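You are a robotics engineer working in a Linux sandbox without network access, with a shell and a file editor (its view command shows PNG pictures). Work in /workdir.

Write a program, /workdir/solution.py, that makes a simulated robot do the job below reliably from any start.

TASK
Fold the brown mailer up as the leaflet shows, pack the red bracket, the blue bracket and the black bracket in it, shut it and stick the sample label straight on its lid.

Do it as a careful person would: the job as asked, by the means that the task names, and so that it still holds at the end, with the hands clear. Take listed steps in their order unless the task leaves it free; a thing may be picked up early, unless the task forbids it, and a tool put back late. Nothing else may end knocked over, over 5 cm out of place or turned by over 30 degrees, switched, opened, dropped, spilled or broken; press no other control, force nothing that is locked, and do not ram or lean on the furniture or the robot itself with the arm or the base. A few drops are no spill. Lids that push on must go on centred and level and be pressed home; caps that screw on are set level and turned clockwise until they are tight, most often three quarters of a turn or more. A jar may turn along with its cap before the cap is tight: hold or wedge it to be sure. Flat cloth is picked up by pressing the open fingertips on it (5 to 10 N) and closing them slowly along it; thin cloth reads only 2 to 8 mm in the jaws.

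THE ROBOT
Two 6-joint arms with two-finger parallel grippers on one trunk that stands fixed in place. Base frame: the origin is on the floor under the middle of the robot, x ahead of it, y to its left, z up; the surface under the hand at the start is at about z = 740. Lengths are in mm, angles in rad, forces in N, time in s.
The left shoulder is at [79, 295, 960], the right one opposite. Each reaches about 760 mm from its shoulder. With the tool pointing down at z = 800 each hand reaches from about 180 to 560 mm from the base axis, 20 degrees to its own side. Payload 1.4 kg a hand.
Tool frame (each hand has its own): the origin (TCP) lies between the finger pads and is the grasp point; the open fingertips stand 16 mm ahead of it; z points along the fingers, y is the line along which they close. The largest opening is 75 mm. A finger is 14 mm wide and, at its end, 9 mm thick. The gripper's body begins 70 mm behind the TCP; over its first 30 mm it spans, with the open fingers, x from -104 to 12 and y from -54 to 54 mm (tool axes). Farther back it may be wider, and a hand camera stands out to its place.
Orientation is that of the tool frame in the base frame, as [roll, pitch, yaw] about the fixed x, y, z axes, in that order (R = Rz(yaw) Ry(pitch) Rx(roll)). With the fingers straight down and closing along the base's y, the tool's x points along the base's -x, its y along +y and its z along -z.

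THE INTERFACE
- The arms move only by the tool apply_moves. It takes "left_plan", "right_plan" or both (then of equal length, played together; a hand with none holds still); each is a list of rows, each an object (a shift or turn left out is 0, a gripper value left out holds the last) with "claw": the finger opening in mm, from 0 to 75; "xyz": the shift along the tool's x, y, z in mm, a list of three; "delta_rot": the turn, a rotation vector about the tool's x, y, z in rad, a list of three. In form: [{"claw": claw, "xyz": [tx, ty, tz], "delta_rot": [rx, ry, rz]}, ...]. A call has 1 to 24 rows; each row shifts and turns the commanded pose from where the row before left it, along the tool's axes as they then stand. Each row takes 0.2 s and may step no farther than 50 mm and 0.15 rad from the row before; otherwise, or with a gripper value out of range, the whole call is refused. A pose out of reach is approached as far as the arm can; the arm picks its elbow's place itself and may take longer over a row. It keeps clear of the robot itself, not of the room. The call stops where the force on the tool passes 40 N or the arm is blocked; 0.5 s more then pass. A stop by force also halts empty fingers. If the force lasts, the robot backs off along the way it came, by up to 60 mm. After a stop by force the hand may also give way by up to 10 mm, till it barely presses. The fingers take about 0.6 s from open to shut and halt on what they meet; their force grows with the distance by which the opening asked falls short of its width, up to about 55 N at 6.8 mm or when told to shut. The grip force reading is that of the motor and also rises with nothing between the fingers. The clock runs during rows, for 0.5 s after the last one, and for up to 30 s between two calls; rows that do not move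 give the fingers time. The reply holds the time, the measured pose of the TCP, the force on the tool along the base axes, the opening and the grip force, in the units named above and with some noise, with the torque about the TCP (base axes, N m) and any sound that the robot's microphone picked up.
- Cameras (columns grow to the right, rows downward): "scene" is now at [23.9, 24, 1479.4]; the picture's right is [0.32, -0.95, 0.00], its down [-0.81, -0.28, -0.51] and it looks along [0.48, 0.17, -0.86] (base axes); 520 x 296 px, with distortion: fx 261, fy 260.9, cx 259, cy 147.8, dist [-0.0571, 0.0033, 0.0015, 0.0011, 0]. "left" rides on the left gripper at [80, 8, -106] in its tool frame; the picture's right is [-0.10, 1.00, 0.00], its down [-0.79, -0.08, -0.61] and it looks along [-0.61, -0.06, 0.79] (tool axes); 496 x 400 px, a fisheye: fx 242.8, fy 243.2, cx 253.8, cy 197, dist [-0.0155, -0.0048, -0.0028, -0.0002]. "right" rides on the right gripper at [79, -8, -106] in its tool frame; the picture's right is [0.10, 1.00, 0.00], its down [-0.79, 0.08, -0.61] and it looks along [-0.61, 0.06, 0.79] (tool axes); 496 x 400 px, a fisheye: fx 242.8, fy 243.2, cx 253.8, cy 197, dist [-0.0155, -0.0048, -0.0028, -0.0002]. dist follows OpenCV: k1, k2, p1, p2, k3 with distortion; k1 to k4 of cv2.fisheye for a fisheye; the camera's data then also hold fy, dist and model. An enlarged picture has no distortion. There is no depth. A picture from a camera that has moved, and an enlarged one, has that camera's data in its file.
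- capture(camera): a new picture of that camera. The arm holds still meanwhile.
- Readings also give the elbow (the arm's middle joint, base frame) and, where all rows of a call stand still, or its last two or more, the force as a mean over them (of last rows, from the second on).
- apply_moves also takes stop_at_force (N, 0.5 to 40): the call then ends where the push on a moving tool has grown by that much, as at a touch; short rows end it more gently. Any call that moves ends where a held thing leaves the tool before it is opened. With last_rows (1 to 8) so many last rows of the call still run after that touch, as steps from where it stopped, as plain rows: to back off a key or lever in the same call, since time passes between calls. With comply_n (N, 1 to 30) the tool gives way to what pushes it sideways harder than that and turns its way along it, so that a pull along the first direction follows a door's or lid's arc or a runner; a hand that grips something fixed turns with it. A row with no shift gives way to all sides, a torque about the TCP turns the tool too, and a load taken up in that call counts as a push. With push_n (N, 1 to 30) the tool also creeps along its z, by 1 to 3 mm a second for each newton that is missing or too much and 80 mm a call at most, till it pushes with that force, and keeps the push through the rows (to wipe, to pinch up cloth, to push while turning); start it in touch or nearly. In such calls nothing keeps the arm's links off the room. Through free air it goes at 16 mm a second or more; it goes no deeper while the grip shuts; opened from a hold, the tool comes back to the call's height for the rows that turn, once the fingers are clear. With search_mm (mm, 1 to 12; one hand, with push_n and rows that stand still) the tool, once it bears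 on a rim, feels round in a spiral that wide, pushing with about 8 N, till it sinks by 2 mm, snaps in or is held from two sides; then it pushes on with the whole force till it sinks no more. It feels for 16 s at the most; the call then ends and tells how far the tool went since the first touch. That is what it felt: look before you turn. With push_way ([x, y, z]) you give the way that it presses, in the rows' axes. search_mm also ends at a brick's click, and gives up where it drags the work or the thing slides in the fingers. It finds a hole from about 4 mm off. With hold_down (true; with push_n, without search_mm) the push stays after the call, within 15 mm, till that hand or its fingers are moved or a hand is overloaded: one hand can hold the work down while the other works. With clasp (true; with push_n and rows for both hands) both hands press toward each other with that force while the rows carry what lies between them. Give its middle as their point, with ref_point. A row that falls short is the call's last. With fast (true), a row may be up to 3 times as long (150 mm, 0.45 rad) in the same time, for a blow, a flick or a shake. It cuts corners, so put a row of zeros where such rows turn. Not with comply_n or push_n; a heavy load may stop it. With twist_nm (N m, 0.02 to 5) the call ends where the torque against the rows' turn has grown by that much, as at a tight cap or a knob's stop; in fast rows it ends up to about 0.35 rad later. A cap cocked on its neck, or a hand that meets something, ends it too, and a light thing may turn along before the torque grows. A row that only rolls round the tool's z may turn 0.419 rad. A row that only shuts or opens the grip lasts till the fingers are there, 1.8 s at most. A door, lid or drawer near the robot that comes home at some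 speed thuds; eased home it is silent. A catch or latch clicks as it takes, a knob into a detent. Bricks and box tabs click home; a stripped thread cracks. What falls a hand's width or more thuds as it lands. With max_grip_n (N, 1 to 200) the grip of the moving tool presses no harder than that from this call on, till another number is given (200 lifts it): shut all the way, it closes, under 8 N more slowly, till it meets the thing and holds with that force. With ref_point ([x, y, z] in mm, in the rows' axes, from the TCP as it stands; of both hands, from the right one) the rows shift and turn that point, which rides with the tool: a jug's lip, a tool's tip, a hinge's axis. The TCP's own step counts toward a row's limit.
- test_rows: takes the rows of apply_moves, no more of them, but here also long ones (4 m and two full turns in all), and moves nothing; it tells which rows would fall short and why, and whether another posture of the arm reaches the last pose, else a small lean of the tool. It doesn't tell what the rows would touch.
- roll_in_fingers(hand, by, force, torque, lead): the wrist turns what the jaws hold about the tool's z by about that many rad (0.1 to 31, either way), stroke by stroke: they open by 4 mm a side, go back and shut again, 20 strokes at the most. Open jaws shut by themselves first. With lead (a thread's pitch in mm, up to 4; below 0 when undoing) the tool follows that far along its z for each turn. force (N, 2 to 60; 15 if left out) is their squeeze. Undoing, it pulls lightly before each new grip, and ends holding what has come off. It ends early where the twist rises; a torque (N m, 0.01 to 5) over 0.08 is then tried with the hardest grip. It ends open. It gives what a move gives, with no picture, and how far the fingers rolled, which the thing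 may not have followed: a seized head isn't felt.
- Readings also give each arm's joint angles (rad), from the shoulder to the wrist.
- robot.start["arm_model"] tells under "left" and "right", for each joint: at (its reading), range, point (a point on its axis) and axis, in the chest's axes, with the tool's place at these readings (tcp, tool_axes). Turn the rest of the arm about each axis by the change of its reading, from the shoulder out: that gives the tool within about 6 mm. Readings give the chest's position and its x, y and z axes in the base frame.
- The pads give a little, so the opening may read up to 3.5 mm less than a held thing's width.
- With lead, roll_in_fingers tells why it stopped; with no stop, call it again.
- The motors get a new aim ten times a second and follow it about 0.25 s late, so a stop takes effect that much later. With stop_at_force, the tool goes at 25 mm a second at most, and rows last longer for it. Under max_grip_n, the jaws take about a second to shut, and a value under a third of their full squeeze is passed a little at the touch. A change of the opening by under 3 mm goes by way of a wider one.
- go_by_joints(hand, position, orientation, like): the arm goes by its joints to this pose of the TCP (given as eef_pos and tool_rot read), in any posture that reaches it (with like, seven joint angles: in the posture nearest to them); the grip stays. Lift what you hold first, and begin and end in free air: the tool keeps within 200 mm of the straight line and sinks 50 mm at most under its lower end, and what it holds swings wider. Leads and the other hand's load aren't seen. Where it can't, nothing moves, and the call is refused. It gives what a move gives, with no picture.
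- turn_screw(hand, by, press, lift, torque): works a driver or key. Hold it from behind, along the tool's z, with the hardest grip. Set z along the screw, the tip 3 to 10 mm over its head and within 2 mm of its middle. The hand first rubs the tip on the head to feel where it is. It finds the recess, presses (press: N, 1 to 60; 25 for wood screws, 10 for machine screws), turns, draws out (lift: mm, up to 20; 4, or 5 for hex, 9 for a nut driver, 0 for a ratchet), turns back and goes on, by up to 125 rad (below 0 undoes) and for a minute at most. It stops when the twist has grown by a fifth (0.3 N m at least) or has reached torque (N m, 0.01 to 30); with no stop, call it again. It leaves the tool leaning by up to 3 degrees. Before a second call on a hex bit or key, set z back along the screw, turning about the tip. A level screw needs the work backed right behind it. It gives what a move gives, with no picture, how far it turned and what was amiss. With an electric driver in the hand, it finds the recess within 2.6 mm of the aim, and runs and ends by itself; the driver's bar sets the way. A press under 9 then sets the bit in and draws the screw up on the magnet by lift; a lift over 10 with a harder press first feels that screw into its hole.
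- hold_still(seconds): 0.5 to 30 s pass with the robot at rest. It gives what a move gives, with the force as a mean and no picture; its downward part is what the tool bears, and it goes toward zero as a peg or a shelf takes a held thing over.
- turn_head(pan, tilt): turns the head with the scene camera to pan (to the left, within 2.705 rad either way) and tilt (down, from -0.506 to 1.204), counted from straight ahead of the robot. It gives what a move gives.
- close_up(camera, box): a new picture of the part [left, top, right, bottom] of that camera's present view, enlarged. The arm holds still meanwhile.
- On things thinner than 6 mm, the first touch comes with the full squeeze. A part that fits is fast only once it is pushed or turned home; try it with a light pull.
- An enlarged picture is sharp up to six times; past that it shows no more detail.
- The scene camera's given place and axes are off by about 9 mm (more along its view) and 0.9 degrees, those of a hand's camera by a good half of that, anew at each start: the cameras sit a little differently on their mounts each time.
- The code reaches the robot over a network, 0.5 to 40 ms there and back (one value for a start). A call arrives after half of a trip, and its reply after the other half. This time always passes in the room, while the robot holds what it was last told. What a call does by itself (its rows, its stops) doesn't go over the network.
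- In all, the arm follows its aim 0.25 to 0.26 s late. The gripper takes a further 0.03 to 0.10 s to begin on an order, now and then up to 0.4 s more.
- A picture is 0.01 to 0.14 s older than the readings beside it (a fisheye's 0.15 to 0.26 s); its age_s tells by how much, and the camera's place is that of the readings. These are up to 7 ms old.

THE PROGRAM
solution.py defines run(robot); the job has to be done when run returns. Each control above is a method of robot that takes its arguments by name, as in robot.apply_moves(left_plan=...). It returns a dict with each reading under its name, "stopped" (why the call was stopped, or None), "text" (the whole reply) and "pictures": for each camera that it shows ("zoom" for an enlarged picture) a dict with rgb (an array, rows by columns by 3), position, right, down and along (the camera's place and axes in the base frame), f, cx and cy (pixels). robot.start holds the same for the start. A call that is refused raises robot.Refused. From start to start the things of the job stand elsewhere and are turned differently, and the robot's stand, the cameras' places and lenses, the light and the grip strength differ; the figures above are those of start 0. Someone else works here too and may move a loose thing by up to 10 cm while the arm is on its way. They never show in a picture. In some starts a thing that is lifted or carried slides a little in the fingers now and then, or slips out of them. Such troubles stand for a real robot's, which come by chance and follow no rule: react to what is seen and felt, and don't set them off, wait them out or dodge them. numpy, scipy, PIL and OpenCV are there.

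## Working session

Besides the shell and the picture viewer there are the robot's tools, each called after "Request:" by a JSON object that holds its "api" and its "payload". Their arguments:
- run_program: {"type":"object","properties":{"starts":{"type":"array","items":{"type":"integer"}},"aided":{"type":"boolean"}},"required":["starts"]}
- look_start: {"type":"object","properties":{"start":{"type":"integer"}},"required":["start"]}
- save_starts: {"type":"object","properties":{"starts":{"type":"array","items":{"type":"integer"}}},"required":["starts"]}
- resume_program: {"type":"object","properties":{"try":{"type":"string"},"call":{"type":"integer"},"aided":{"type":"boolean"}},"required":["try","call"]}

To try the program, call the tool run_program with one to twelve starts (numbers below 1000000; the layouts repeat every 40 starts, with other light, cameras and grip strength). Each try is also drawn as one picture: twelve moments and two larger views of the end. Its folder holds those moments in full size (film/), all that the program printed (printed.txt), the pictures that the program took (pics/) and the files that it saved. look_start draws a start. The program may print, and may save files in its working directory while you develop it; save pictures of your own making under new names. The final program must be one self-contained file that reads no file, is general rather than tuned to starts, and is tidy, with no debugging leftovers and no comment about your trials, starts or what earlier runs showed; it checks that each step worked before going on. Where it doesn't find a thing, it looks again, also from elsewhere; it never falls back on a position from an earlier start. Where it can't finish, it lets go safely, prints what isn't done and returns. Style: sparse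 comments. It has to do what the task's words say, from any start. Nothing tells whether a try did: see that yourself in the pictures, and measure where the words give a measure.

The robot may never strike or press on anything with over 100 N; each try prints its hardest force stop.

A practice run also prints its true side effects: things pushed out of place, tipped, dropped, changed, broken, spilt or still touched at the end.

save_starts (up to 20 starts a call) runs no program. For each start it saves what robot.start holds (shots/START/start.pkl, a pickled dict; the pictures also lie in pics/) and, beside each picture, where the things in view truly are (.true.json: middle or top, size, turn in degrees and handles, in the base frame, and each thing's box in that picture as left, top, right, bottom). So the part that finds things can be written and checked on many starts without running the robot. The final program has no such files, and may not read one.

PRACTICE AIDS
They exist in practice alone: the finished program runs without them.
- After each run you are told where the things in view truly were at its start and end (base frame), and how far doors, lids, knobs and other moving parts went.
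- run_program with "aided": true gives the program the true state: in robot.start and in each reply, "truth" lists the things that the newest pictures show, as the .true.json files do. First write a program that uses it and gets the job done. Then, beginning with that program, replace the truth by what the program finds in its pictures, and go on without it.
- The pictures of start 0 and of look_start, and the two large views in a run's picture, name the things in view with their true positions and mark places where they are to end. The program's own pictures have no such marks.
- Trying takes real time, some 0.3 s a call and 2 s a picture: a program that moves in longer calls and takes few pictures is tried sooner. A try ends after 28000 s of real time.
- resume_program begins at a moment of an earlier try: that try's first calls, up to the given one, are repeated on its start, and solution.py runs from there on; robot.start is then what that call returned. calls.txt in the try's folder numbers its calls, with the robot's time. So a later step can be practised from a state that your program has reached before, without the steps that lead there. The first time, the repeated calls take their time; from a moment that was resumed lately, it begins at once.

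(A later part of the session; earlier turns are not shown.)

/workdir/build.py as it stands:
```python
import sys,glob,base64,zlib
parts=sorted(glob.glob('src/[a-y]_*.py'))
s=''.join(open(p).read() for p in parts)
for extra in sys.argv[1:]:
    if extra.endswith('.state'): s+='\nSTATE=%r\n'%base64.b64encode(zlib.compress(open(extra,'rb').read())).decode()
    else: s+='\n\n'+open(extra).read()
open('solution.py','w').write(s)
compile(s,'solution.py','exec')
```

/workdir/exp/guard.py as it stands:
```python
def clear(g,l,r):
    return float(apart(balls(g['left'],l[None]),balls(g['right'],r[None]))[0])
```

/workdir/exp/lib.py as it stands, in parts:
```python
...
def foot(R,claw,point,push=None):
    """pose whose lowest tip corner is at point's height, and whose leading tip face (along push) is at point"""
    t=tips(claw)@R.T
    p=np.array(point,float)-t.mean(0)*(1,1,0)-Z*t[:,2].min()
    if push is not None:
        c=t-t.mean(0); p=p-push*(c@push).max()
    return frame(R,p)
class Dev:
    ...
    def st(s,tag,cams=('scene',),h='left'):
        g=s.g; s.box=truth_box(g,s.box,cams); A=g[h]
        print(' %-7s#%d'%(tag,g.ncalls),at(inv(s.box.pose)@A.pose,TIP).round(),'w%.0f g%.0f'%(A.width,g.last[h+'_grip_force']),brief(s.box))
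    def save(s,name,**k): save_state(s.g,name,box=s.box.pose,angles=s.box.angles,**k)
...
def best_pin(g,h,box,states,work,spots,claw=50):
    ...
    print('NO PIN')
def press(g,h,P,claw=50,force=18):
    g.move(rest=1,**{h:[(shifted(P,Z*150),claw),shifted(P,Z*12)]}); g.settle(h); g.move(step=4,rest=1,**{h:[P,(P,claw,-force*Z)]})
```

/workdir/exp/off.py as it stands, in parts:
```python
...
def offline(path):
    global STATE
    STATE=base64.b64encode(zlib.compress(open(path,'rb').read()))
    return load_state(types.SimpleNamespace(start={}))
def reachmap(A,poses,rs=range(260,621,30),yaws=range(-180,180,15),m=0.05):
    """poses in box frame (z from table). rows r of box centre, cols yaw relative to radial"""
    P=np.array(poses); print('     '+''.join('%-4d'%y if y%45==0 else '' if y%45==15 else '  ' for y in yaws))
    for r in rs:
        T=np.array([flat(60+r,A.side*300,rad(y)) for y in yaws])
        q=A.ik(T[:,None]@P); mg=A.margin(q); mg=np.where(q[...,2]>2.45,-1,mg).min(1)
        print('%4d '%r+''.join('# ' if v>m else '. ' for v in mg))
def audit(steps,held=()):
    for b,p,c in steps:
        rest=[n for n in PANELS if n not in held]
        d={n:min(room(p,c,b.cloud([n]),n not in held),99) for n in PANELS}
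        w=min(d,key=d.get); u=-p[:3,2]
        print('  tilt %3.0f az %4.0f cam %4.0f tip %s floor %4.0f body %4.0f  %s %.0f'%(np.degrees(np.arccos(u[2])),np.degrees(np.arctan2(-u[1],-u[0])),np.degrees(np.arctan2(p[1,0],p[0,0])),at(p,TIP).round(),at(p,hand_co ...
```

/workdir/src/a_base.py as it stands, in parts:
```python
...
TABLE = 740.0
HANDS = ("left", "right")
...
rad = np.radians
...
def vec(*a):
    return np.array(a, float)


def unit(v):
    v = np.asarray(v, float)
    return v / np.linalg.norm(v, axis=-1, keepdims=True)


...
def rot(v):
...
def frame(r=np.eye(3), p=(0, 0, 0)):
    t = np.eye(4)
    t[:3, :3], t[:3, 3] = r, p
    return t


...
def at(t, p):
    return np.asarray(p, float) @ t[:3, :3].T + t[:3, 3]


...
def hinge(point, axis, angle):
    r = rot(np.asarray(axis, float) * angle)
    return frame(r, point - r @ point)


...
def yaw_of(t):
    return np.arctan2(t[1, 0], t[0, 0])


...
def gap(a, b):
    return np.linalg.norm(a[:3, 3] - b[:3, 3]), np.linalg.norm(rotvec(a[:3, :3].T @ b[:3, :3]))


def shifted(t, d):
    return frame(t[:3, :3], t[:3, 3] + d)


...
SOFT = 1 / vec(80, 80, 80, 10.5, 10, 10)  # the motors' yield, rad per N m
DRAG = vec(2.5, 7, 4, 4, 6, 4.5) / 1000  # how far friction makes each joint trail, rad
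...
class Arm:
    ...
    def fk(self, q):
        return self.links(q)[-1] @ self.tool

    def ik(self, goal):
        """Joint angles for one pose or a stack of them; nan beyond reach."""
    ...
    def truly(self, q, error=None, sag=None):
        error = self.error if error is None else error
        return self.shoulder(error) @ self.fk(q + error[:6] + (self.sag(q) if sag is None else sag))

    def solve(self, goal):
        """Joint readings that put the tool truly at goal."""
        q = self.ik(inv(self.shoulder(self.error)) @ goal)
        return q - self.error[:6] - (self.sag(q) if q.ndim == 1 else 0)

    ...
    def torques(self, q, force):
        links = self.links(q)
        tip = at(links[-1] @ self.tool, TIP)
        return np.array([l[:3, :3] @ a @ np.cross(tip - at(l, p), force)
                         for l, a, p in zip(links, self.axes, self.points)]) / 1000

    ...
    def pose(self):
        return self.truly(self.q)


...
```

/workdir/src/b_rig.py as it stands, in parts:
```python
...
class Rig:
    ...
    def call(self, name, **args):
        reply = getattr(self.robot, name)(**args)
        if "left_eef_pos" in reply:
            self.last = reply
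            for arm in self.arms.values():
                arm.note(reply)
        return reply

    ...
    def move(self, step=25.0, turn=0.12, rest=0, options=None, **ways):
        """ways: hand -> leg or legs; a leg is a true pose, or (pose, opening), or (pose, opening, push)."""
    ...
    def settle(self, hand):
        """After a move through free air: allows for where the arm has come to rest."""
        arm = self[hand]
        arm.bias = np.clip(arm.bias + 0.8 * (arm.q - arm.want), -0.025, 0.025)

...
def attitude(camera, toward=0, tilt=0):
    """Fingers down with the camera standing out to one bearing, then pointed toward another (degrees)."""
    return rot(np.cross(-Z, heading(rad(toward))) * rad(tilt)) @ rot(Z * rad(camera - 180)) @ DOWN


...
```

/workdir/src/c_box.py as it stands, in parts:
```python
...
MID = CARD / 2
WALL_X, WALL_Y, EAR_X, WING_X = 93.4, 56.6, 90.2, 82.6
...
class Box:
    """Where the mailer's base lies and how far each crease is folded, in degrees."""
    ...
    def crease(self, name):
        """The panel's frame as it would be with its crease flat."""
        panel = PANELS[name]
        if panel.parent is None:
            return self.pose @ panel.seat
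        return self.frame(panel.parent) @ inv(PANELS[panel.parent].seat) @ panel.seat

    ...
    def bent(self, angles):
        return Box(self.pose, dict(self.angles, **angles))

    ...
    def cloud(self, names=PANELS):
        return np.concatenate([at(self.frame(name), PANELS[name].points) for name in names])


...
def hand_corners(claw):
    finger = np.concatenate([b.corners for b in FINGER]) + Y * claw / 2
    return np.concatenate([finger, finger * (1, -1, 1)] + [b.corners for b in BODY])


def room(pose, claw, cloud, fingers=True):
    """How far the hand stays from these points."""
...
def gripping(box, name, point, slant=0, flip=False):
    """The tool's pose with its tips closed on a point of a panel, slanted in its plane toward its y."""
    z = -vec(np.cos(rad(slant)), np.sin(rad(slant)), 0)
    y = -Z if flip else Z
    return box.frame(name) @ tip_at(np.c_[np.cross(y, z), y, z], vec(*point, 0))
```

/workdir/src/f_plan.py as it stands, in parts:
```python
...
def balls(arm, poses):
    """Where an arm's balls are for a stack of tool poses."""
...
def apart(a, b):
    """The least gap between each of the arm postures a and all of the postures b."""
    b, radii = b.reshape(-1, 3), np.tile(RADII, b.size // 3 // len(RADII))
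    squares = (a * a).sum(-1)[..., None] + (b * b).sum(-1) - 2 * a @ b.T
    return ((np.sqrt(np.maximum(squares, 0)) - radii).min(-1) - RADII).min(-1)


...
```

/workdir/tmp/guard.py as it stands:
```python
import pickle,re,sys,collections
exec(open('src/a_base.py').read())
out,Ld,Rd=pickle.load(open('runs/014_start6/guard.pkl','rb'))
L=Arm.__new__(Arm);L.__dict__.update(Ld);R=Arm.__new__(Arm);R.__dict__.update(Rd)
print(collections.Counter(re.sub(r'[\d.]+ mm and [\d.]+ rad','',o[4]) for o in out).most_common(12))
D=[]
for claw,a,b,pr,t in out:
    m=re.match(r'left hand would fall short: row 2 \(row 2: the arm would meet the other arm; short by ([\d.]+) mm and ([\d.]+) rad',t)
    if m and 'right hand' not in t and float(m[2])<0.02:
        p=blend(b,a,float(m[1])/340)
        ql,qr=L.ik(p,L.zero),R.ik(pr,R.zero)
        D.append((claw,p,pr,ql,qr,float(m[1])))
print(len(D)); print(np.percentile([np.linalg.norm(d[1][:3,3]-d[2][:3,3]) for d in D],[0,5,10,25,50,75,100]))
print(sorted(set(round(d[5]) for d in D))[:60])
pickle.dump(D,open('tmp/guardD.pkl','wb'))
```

Request:
{"api": "resume_program", "payload": {"try": "008_start6", "call": 60, "aided": true}}

```text
start 6: the program ran to its end; ended at 96 s after 29 calls; force stops 0; side effects: sample box is still touched; sample box back is still touched; sample box right side is still touched; picture: runs/052_start6/film.png
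truly, at the start (base frame, mm): brown mailer middle [451.0, 53.0, 741.0], turned -86.0 degrees; red bracket middle [473.0, -246.0, 758.0], turned -1.0 degrees; brown mailer inside top [455.0, 53.0, 743.0], turned -86.0 degrees; blue bracket middle [364.0, -201.0, 758.0], turned 106.0 degrees; black bracket middle [401.0, -269.0, 758.0], turned -48.0 degrees; sample label middle [614.0, -165.0, 815.0], turned -74.0 degrees; brown mailer front wall middle [367.0, 46.0, 741.0], turned to 0.0 degrees (shut 90.0, open 0.0); brown mailer right front ear middle [376.0, -68.0, 741.0], turned to -0.0 degrees (shut 90.0, open 0.0); brown mailer right inner wall middle [466.0, -134.0, 741.0], turned to 0.0 degrees (shut 90.0, open 0.0); brown mailer left front ear middle [359.0, 161.0, 741.0], turned to -0.0 degrees (shut 90.0, open 0.0); pallet bracket middle [420.0, -373.0, 762.0], turned -93.0 degrees; brown mailer right wall top middle [463.0, -102.0, 741.0], turned to 0.0 degrees (shut 90.0, open 0.0); brown mailer right outer wall middle [461.0, -70.0, 741.0], turned to -0.0 degrees (shut 90.0, open 0.0); pallet bracket middle [420.0, -427.0, 762.0], turned -90.0 degrees; brown mailer left outer wall middle [442.0, 175.0, 741.0], turned to -0.0 degrees (shut 90.0, open 0.0); pallet bracket middle [520.0, -373.0, 762.0], turned -88.0 degrees
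truly, at the end (base frame, mm): brown mailer middle [458.0, 54.0, 741.0], turned -88.0 degrees; red bracket middle [473.0, -246.0, 758.0], turned -1.0 degrees; brown mailer inside top [462.0, 54.0, 743.0], turned -88.0 degrees; blue bracket middle [364.0, -201.0, 758.0], turned 106.0 degrees; black bracket middle [401.0, -269.0, 758.0], turned -48.0 degrees; sample label middle [614.0, -165.0, 815.0], turned -74.0 degrees; brown mailer front wall middle [373.0, 52.0, 742.0], turned to 0.5 degrees (shut 90.0, open 0.0); brown mailer right outer wall middle [462.0, -68.0, 742.0], turned to 0.4 degrees (shut 90.0, open 0.0); brown mailer right back ear middle [546.0, -58.0, 742.0], turned to 0.4 degrees (shut 90.0, open 0.0); brown mailer back wall middle [544.0, 57.0, 741.0], turned to 0.0 degrees (shut 90.0, open 0.0); brown mailer right wall top middle [463.0, -100.0, 742.0], turned to -0.0 degrees (shut 90.0, open 0.0); brown mailer left front ear middle [371.0, 167.0, 742.0], turned to -0.0 degrees (shut 90.0, open 0.0); brown mailer right front ear middle [377.0, -63.0, 742.0], turned to 0.0 degrees (shut 90.0, open 0.0); brown mailer right inner wall middle [464.0, -132.0, 742.0], turned to -0.0 degrees (shut 90.0, open 0.0); brown mailer left outer wall middle [454.0, 177.0, 742.0], turned to 0.0 degrees (shut 90.0, open 0.0); brown mailer right lid wing middle [631.0, -44.0, 742.0], turned to 0.3 degrees (shut 90.0, open 0.0)
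truly, parts that move: brown mailer front wall turns from 90 (shut) to 0 (open) degrees: 0 at the start, 0 to 4.2 on the way, 0.5 at the end; brown mailer right front ear turns from 90 (shut) to 0 (open) degrees: -0 at the start, -0 to -0 on the way, 0 at the end; brown mailer right inner wall turns from 90 (shut) to 0 (open) degrees: 0 at the start, 0 to 0 on the way, -0 at the end; brown mailer left front ear turns from 90 (shut) to 0 (open) degrees: -0 at the start, -0 to -0 on the way, -0 at the end; brown mailer right wall top turns from 90 (shut) to 0 (open) degrees: 0 at the start, 0 to 0 on the way, -0 at the end; brown mailer right outer wall turns from 90 (shut) to 0 (open) degrees: -0 at the start, -0 to 0.5 on the way, 0.4 at the end; brown mailer left outer wall turns from 90 (shut) to 0 (open) degrees: -0 at the start, -0 to -0 on the way, 0 at the end; brown mailer left inner wall turns from 90 (shut) to 0 (open) degrees: 0 at the start, 0 to 0 on the way, 0 at the end
pin (50, 25) toward 195 tilt 32 cam 0 clear 28
 pinned #64 [-334. -158.  256.] w75 g0 (454 54 -86 t0) 
 push   #68 [-30. -85.   3.] w75 g0 (454 54 -86 t0) 
[ 6.19 -0.38  5.9 ]
 55,6   #70 [-20. -55.  21.] w75 g0 (454 54 -86 t0) 
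[ 1.92  0.15 -1.5 ]
 push   #75 [-29. -74.   6.] w75 g0 (456 54 -87 t0) 
[ 6.57 -1.91  5.6 ]
 55,6   #77 [-28. -74.  11.] w75 g0 (456 54 -87 t0) front=4
[ 2.08 -0.36 -3.  ]
 54,14  #79 [-11. -44.  36.] w75 g0 (457 55 -87 t0) 
[ 1.96  0.65 -1.5 ]
 push   #84 [-27. -73.   6.] w75 g0 (458 55 -87 t0) 
[10.43 -1.52  5.9 ]
 55,6   #86 [-28. -73.  11.] w75 g0 (460 55 -88 t0) front=4
[ 5.86 -0.85 -2.8 ]
 54,14  #88 [-12. -27.  45.] w75 g0 (460 55 -88 t0) 
[-2.76  2.47 -3.6 ]
STATE front call 89
```

```bash
cd /workdir
cat >> exp/lib.py <<'EOF'
def felt(A):
    "force the tips exert, from the joints' yield"
    J=np.array([A.torques(A.q,e) for e in np.eye(3)]).T; tau=(A.ik(A.command)+A.bias-A.q)/SOFT
    w=1/(DRAG/SOFT); return np.linalg.lstsq(J*w[:,None],tau*w,rcond=None)[0]
EOF
cat > exp/e26.py <<'EOF'
def run(robot):
    d=Dev(robot); g=d.g; A=g['left']; L=57.7; d.st('start')
    H=d.box.crease('front')@frame(p=(0,-35,0)); out=np.degrees(yaw_of(H))
    R=rot(H[:3,1]*rad(15))@attitude(out-90,out+90,20); push=-H[:3,0]
    P=lambda x,z: foot(R,0,at(H,(x,0,z-MID)),push)
    g.move(left=[shifted(A.aim,Z*60),(P(L+10,80),0)])
    Pn=best_pin(g,'right',d.box,[d.box.bent({'front':a}) for a in (20,90,150)],[P(L,0),P(0,40),P(-35,20)],[(20,25),(35,25),(50,25),(65,25)])
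    press(g,'right',Pn); d.st('pinned')
    g.move(left=[P(L+10,10)],rest=1); g.settle('left'); g.move(step=4,left=[P(L+6,3),P(L-4,3)],rest=1)
    for x,z,f,fz in((48,12,3,-2),(38,25,4,-2),(25,34,5,-2),(10,42,6,-1),(-5,42,7,0),(-18,38,7,2),(-28,30,6,6),(-35,20,4,10)):
        print(round(clear(g,P(x,z),g['right'].pose)),end='')
        g.move(step=3,left=(P(x,z),0,f*push-Z*fz),rest=3); F=A.force@H[:3,:3]; d.st('%d,%d'%(x,z),['left']); print('      ',F,felt(A)@H[:3,:3])
    for k in range(3): g.call('hold_still',seconds=3); print(A.force@H[:3,:3],felt(A)@H[:3,:3])
    d.st('held',['left'])
    g.move(left=[P(-35,40),P(0,80),P(0,120)]); d.st('free',['left','scene']); d.save('front')
EOF
python3 build.py exp/dev.py runs/040_start6/a3.state exp/guard.py exp/lib.py exp/e26.py
```

```text
(no output)
```

Request:
{"api": "resume_program", "payload": {"try": "040_start6", "call": 186, "aided": true}}

```text
start 6: the program crashed; ended at 198 s after 2 calls; force stops 0; side effects: none; picture: runs/053_start6/film.png
truly, at the start (base frame, mm): brown mailer middle [451.0, 53.0, 741.0], turned -86.0 degrees; red bracket middle [473.0, -246.0, 758.0], turned -1.0 degrees; brown mailer inside top [455.0, 53.0, 743.0], turned -86.0 degrees; blue bracket middle [364.0, -201.0, 758.0], turned 106.0 degrees; black bracket middle [401.0, -269.0, 758.0], turned -48.0 degrees; sample label middle [614.0, -165.0, 815.0], turned -74.0 degrees; brown mailer front wall middle [367.0, 46.0, 741.0], turned to 0.0 degrees (shut 90.0, open 0.0); brown mailer right front ear middle [376.0, -68.0, 741.0], turned to -0.0 degrees (shut 90.0, open 0.0); brown mailer right inner wall middle [466.0, -134.0, 741.0], turned to 0.0 degrees (shut 90.0, open 0.0); brown mailer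 left front ear middle [359.0, 161.0, 741.0], turned to -0.0 degrees (shut 90.0, open 0.0); pallet bracket middle [420.0, -373.0, 762.0], turned -93.0 degrees; brown mailer right wall top middle [463.0, -102.0, 741.0], turned to 0.0 degrees (shut 90.0, open 0.0); brown mailer right outer wall middle [461.0, -70.0, 741.0], turned to -0.0 degrees (shut 90.0, open 0.0); pallet bracket middle [420.0, -427.0, 762.0], turned -90.0 degrees; brown mailer left outer wall middle [442.0, 175.0, 741.0], turned to -0.0 degrees (shut 90.0, open 0.0); pallet bracket middle [520.0, -373.0, 762.0], turned -88.0 degrees
truly, at the end (base frame, mm): brown mailer middle [481.0, 55.0, 742.0], turned -86.0 degrees; red bracket middle [473.0, -246.0, 758.0], turned -1.0 degrees; brown mailer inside top [485.0, 56.0, 743.0], turned -86.0 degrees; blue bracket middle [364.0, -201.0, 758.0], turned 106.0 degrees; black bracket middle [401.0, -269.0, 758.0], turned -48.0 degrees; sample label middle [614.0, -165.0, 815.0], turned -74.0 degrees; brown mailer front wall middle [398.0, 49.0, 752.0], turned to 21.2 degrees (shut 90.0, open 0.0); brown mailer left front ear middle [391.0, 164.0, 751.0], turned to -0.0 degrees (shut 90.0, open 0.0); brown mailer right front ear middle [408.0, -65.0, 751.0], turned to -0.0 degrees (shut 90.0, open 0.0); brown mailer left outer wall middle [472.0, 177.0, 742.0], turned to 0.4 degrees (shut 90.0, open 0.0); brown mailer left wall top middle [470.0, 210.0, 742.0], turned to -0.0 degrees (shut 90.0, open 0.0); brown mailer left inner wall middle [468.0, 241.0, 742.0], turned to -0.0 degrees (shut 90.0, open 0.0); brown mailer right outer wall middle [491.0, -67.0, 742.0], turned to 0.2 degrees (shut 90.0, open 0.0); brown mailer back wall middle [567.0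, 62.0, 742.0], turned to -0.0 degrees (shut 90.0, open 0.0); brown mailer left back ear middle [557.0, 176.0, 742.0], turned to 0.6 degrees (shut 90.0, open 0.0); brown mailer right wall top middle [493.0, -99.0, 742.0], turned to -0.1 degrees (shut 90.0, open 0.0)
truly, parts that move: brown mailer front wall turns from 90 (shut) to 0 (open) degrees: 0 at the start, 0 to 21.2 on the way, 21.2 at the end; brown mailer right front ear turns from 90 (shut) to 0 (open) degrees: -0 at the start, -0 to -0 on the way, -0 at the end; brown mailer right inner wall turns from 90 (shut) to 0 (open) degrees: 0 at the start, 0 to 0 on the way, 0 at the end; brown mailer left front ear turns from 90 (shut) to 0 (open) degrees: -0 at the start, -0 to -0 on the way, -0 at the end; brown mailer right wall top turns from 90 (shut) to 0 (open) degrees: 0 at the start, -0.1 to 0 on the way, -0.1 at the end; brown mailer right outer wall turns from 90 (shut) to 0 (open) degrees: -0 at the start, -0 to 0.2 on the way, 0.2 at the end; brown mailer left outer wall turns from 90 (shut) to 0 (open) degrees: -0 at the start, -0 to 0.4 on the way, 0.4 at the end; brown mailer left wall top turns from 90 (shut) to 0 (open) degrees: -0 at the start, -0 to -0 on the way, -0 at the end
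 start  #187 [-28. -85.  59.] w75 g0 (483 56 -86 t0) front=21
pin (65, 25) toward 75 tilt 12 cam 180 clear 6
Traceback (most recent call last):
  File "solution.py", line 960, in run
    press(g,'right',Pn); d.st('pinned')
    ~~~~~^^^^^^^^^^^^^^
  File "solution.py", line 946, in press
    g.move(rest=1,**{h:[(shifted(P,Z*150),claw),shifted(P,Z*12)]}); g.settle(h); g.move(step=4,rest=1,**{h:[P,(P,claw,-force*Z)]})
    ~~~~~~^^^^^^^^^^^^^^^^^^^^^^^^^^^^^^^^^^^^^^^^^^^^^^^^^^^^^^^^
  File "solution.py", line 332, in move
    paths[hand] += [(self[hand].order(blend(a, b, s), fa + s * (fb - fa)), ca + s * (cb - ca))
                     ~~~~~~~~~~~~~~~~^^^^^^^^^^^^^^^^^^^^^^^^^^^^^^^^^^^^
  File "solution.py", line 203, in order
    raise Failed("a pose is out of the %s arm's reach" % self.hand)
<run_path>.Failed: a pose is out of the right arm's reach
```

```bash
cd /workdir; cat >> src/f_plan.py <<'EOF'


def other(hand):
    return HANDS[hand == "left"]


def lifted(arm, pose, height):
    """Joints for a posture that high above a pose, drawn in toward the shoulder as far as need be."""
    inward = unit((arm.points[0] - pose[:3, 3]) * (1, 1, 0))
    q = arm.solve(np.array([shifted(pose, Z * height + inward * s) for s in np.arange(0, 200, 10)]))
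    q = q[np.argmax(q[:, 2] > 0.6)]
    return np.clip(q, arm.limits[:, 0] + 0.05, arm.limits[:, 1] - 0.05)


def between(arm, stations, step=30.0):
    """Tool poses along straight joint motions."""
    poses = []
    for a, b in zip(stations, stations[1:]):
        count = int(np.ceil(max(np.abs((b - a) * (450, 450, 350, 280, 280, 280)).max() / step,
                                *np.divide(gap(arm.fk(a), arm.fk(b)), (step, 0.11)), 1)))
        poses += [arm.truly(a + (b - a) * s) for s in np.arange(1, count + 1) / count]
    return poses


def travel(rig, hand, goal, claw, cloud):
    """Takes a hand through free air, over what is in its way."""
    arm, mate = rig[hand], rig[other(hand)]
    corners, others = hand_corners(max(claw, arm.claw)), balls(mate, mate.pose)
    best = None
    for up, down in ((0, 0), (50, 50), (110, 50), (50, 110), (110, 110), (170, 170), (240, 240)):
        stations = [arm.solve(arm.aim), lifted(arm, arm.aim, up), lifted(arm, goal, down), arm.solve(goal)]
        poses = between(arm, stations if up else stations[::3])
        gaps = np.array([min(room(p, max(claw, arm.claw), cloud), room(p, claw, cloud),
                             at(p, corners)[:, 2].min() - TABLE) for p in poses])
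        gaps = np.minimum(gaps, apart(balls(arm, np.array(poses)), others))
        ends = np.minimum(np.arange(len(poses)) + 1, np.arange(len(poses))[::-1])
        score = (gaps - np.minimum(ends * 6, 25)).min()
        if best is None or score > best[0]:
            best = score, poses
        if score > 0:
            break
    rig.move(step=45, turn=0.14, rest=1, **{hand: [(p, claw) for p in best[1]]})
    rig.settle(hand)
EOF
python3 - <<'EOF'
s=open('exp/lib.py').read()
a=s.index('def press('); b=s.index('def felt')
s=s[:a]+'''def press(g,h,P,box,claw=50,force=18):
    travel(g,h,shifted(P,Z*15),claw,box.cloud()); g.move(step=4,rest=1,**{h:[P,(P,claw,-force*Z)]})
'''+s[b:]
open('exp/lib.py','w').write(s)
s=open('exp/e26.py').read()
s=s.replace("press(g,'right',Pn)","press(g,'right',Pn,d.box)").replace("attitude(out-90,out+90,20)","attitude(out-90,out+90,28)").replace("(0,-35,0)","(0,-50,0)")
open('exp/e26.py','w').write(s)
EOF
python3 build.py exp/dev.py runs/040_start6/a3.state exp/guard.py exp/lib.py exp/e26.py
```

```text
(no output)
```

Request:
{"api": "resume_program", "payload": {"try": "040_start6", "call": 186, "aided": true}}

```text
start 6: the program ran to its end; ended at 240 s after 30 calls; force stops 0; side effects: sample box is still touched; sample box right side is still touched; picture: runs/054_start6/film.png
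truly, at the start (base frame, mm): brown mailer middle [451.0, 53.0, 741.0], turned -86.0 degrees; red bracket middle [473.0, -246.0, 758.0], turned -1.0 degrees; brown mailer inside top [455.0, 53.0, 743.0], turned -86.0 degrees; blue bracket middle [364.0, -201.0, 758.0], turned 106.0 degrees; black bracket middle [401.0, -269.0, 758.0], turned -48.0 degrees; sample label middle [614.0, -165.0, 815.0], turned -74.0 degrees; brown mailer front wall middle [367.0, 46.0, 741.0], turned to 0.0 degrees (shut 90.0, open 0.0); brown mailer right front ear middle [376.0, -68.0, 741.0], turned to -0.0 degrees (shut 90.0, open 0.0); brown mailer right inner wall middle [466.0, -134.0, 741.0], turned to 0.0 degrees (shut 90.0, open 0.0); brown mailer left front ear middle [359.0, 161.0, 741.0], turned to -0.0 degrees (shut 90.0, open 0.0); pallet bracket middle [420.0, -373.0, 762.0], turned -93.0 degrees; brown mailer right wall top middle [463.0, -102.0, 741.0], turned to 0.0 degrees (shut 90.0, open 0.0); brown mailer right outer wall middle [461.0, -70.0, 741.0], turned to -0.0 degrees (shut 90.0, open 0.0); pallet bracket middle [420.0, -427.0, 762.0], turned -90.0 degrees; brown mailer left outer wall middle [442.0, 175.0, 741.0], turned to -0.0 degrees (shut 90.0, open 0.0); pallet bracket middle [520.0, -373.0, 762.0], turned -88.0 degrees
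truly, at the end (base frame, mm): brown mailer middle [485.0, 57.0, 741.0], turned -88.0 degrees; red bracket middle [473.0, -246.0, 758.0], turned -1.0 degrees; brown mailer inside top [489.0, 57.0, 743.0], turned -88.0 degrees; blue bracket middle [364.0, -201.0, 758.0], turned 106.0 degrees; sample label middle [614.0, -165.0, 815.0], turned -74.0 degrees; brown mailer right outer wall middle [490.0, -65.0, 741.0], turned to 0.0 degrees (shut 90.0, open 0.0); brown mailer right back ear middle [573.0, -54.0, 742.0], turned to 0.1 degrees (shut 90.0, open 0.0); brown mailer right wall top middle [491.0, -98.0, 742.0], turned to 0.1 degrees (shut 90.0, open 0.0); brown mailer right front ear middle [429.0, -60.0, 769.0], turned to -0.9 degrees (shut 90.0, open 0.0); brown mailer back wall middle [570.0, 60.0, 741.0], turned to 0.0 degrees (shut 90.0, open 0.0); brown mailer front wall middle [424.0, 55.0, 770.0], turned to 81.8 degrees (shut 90.0, open 0.0); brown mailer right inner wall middle [492.0, -129.0, 742.0], turned to -0.1 degrees (shut 90.0, open 0.0); brown mailer left front ear middle [420.0, 169.0, 769.0], turned to -0.9 degrees (shut 90.0, open 0.0); brown mailer right lid wing middle [659.0, -39.0, 742.0], turned to 0.2 degrees (shut 90.0, open 0.0); brown mailer lid middle [654.0, 64.0, 742.0], turned to -0.0 degrees (shut 90.0, open 0.0); brown mailer left outer wall middle [480.0, 179.0, 742.0], turned to 0.1 degrees (shut 90.0, open 0.0)
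truly, parts that move: brown mailer front wall turns from 90 (shut) to 0 (open) degrees: 0 at the start, 0 to 137.9 on the way, 81.8 at the end; brown mailer right front ear turns from 90 (shut) to 0 (open) degrees: -0 at the start, -6.5 to -0 on the way, -0.9 at the end; brown mailer right inner wall turns from 90 (shut) to 0 (open) degrees: 0 at the start, -0.1 to 0 on the way, -0.1 at the end; brown mailer left front ear turns from 90 (shut) to 0 (open) degrees: -0 at the start, -6.5 to -0 on the way, -0.9 at the end; brown mailer right wall top turns from 90 (shut) to 0 (open) degrees: 0 at the start, -0.1 to 0.1 on the way, 0.1 at the end; brown mailer right outer wall turns from 90 (shut) to 0 (open) degrees: -0 at the start, -0 to 0.2 on the way, 0 at the end; brown mailer left outer wall turns from 90 (shut) to 0 (open) degrees: -0 at the start, -0 to 0.4 on the way, 0.1 at the end; brown mailer left wall top turns from 90 (shut) to 0 (open) degrees: -0 at the start, -0 to -0 on the way, -0 at the end
 start  #187 [-28. -85.  59.] w75 g0 (483 56 -86 t0) front=21
pin (65, 25) toward 90 tilt 12 cam 180 clear 45
 pinned #191 [ -50. -134.   86.] w0 g41 (483 56 -86 t0) front=21
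81 48,12  #195 [ -47. -108.   22.] w0 g42 (483 56 -86 t0) front=33
       [ 3.41 -1.27 -3.  ] [-1.58 -0.83  3.99]
77 38,25  #197 [-48. -98.  35.] w0 g41 (484 56 -86 t0) front=50
       [ 2.88  0.88 -4.6 ] [-3.21 -0.11  2.45]
67 25,34  #199 [-48. -79.  47.] w0 g41 (484 56 -86 t0) front=72
       [ 5.02  0.02 -3.4 ] [-3.23  0.    2.26]
58 10,42  #201 [-48. -66.  50.] w0 g42 (484 57 -86 t0) front=85
       [ 6.17 -0.58 -2.6 ] [-4.21 -0.09  1.66]
50 -5,42  #203 [-47. -53.  51.] w0 g42 (486 58 -87 t0) front=101
       [ 6.24 -1.08 -2.6 ] [-5.07  0.09  0.77]
45  [204] None ['left hand out of reach, approached as far as the arm can: row 4 (row 4: the arm would meet the other arm; short by 3.0 mm and 0.0 rad)']
 -18,38 #205 [-47. -48.  50.] w0 g41 (487 58 -88 t0) front=107
       [ 5.84 -0.95 -0.1 ] [-4.17 -1.16  1.43]
43 -28,30 #207 [-48. -35.  42.] w0 g42 (487 58 -88 t0) front=126
       [ 3.31 -0.05  2.7 ] [-2.52 -1.31 -1.49]
43 -35,20 #209 [-49. -28.  33.] w0 g42 (487 58 -88 t0) front=138 lfe=-6 rfe=-6
       [ 2.86 -0.62  8.3 ] [-2.02 -0.34 -7.96]
[2.76 0.69 8.4 ] [-1.98 -0.37 -7.92]
[2.51 0.01 7.6 ] [-1.98 -0.37 -7.92]
[1.54 0.48 7.7 ] [-1.98 -0.37 -7.92]
 held   #213 [-48. -28.  33.] w0 g42 (487 58 -88 t0) front=138 lfe=-6 rfe=-6
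 free   #216 [-42. -77. 133.] w0 g42 (487 58 -88 t0) front=82
STATE front call 216
```

```bash
cd /workdir
cat > tmp/k.py <<'EOF'
exec(open('/workdir/exp/off.py').read()); exec(open('/workdir/exp/lib.py').read())
g,e=offline('runs/054_start6/front.state')
def path(lam,pt,rise):
    out=[]
    for th,b in ((0,25),(30,20),(60,12),(90,8),(115,rise),(130,rise),(140,rise)):
        B=Box(hinge(vec(0,-WALL_Y,0),X,rad(b)),{'back':th,'front':82})
        out.append((B,gripping(B,'right back ear',pt,lam,False),3))
    return out
for lam,pt in((35,(22,22)),(40,(22,22)),(30,(15,24))):
  print(lam,pt); 
  for fl in (0,1):
    p=[(B,gripping(B,'right back ear',pt,lam,fl),c) for B,_,c in path(lam,pt,6)]
    audit(p[::3],('right back ear',))
  reachmap(g['right'],[s[1] for s in path(lam,pt,6)],rs=range(480,800,40))
EOF
python3 tmp/k.py
```

```text
35 (22, 22)
  tilt  76 az -148 cam  -52 tip [112.  87.  68.] floor   36 body   36  right wing 1
  tilt  55 az  174 cam   11 tip [112.  49.  62.] floor   42 body   42  right wing 1
  tilt  71 az  150 cam   50 tip [112.  18.  39.] floor    6 body    6  right wing 1
  tilt  76 az -148 cam  128 tip [112.  87.  68.] floor    4 body    4  back 14
  tilt  55 az  174 cam -169 tip [112.  49.  62.] floor   18 body   18  right inner 8
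  tilt  71 az  150 cam -130 tip [112.  18.  39.] floor  -27 body  -27  right inner -9
     -180  -135  -90   -45   0     45    90    135   
 480 . . . . . . . . . . . . . . . . . . . . . . . . 
 520 . . . . . . . . . . . . . . . . . . . . . . . . 
 560 # . . . . . . . . . . . . . . . . . . . . . . . 
 600 # # . . . . . . . . . . . . . . . . . . . . . # 
 640 # # . . . . . . . . . . . . . . . . . . . . # # 
 680 # # . . . . . . . . . . . . . . . . . . . . # # 
 720 # . . . . . . . . . . . . . . . . . . . . . . # 
 760 # . . . . . . . . . . . . . . . . . . . . . . # 
40 (22, 22)
  tilt  74 az -143 cam  -47 tip [112.  87.  68.] floor   39 body   39  right wing -4
  tilt  50 az  173 cam    9 tip [112.  49.  62.] floor   54 body   54  right wing -4
  tilt  69 az  145 cam   45 tip [112.  18.  39.] floor   13 body   13  right wing -4
  tilt  74 az -143 cam  133 tip [112.  87.  68.] floor    9 body    9  back 13
  tilt  50 az  173 cam -171 tip [112.  49.  62.] floor   30 body   30  back 13
  tilt  69 az  145 cam -135 tip [112.  18.  39.] floor  -20 body  -20  right inner -6
     -180  -135  -90   -45   0     45    90    135   
 480 . . . . . . . . . . . . . . . . . . . . . . . . 
 520 . . . . . . . . . . . . . . . . . . . . . . . . 
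 560 # # . . . . . . . . . . . . . . . . . . . . . # 
 600 # # . . . . . . . . . . . . . . . . . . . . . # 
 640 # # . . . . . . . . . . . . . . . . . . . . # # 
 680 # . . . . . . . . . . . . . . . . . . . . . . # 
 720 # . . . . . . . . . . . . . . . . . . . . . . # 
 760 # . . . . . . . . . . . . . . . . . . . . . . . 
30 (15, 24)
  tilt  78 az -152 cam  -58 tip [105.  88.  69.] floor   31 body   31  right wing 1
  tilt  60 az  175 cam   14 tip [105.  49.  64.] floor   31 body   31  right wing 1
  tilt  74 az  154 cam   55 tip [105.  17.  40.] floor   -0 body   -0  right wing 1
  tilt  78 az -152 cam  122 tip [105.  88.  69.] floor    0 body    0  right inner 6
  tilt  60 az  175 cam -166 tip [105.  49.  64.] floor    9 body    9  right inner 2
  tilt  74 az  154 cam -125 tip [105.  17.  40.] floor  -32 body  -32  right inner -17
     -180  -135  -90   -45   0     45    90    135   
 480 . . . . . . . . . . . . . . . . . . . . . . . . 
 520 . . . . . . . . . . . . . . . . . . . . . . . . 
 560 # . . . . . . . . . . . . . . . . . . . . . . . 
 600 # # . . . . . . . . . . . . . . . . . . . . . # 
 640 # # . . . . . . . . . . . . . . . . . . . . # # 
 680 # # . . . . . . . . . . . . . . . . . . . . # # 
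 720 # . . . . . . . . . . . . . . . . . . . . . . # 
 760 # . . . . . . . . . . . . . . . . . . . . . . # 
```

```bash
cd /workdir; wc -l src/*.py exp/lib.py exp/dev.py exp/guard.py exp/off.py
```

```text
  244 src/a_base.py
  135 src/b_rig.py
  134 src/c_box.py
  144 src/d_see.py
  142 src/e_cal.py
   84 src/f_plan.py
   47 exp/lib.py
   53 exp/dev.py
    2 exp/guard.py
   20 exp/off.py
 1005 total
```

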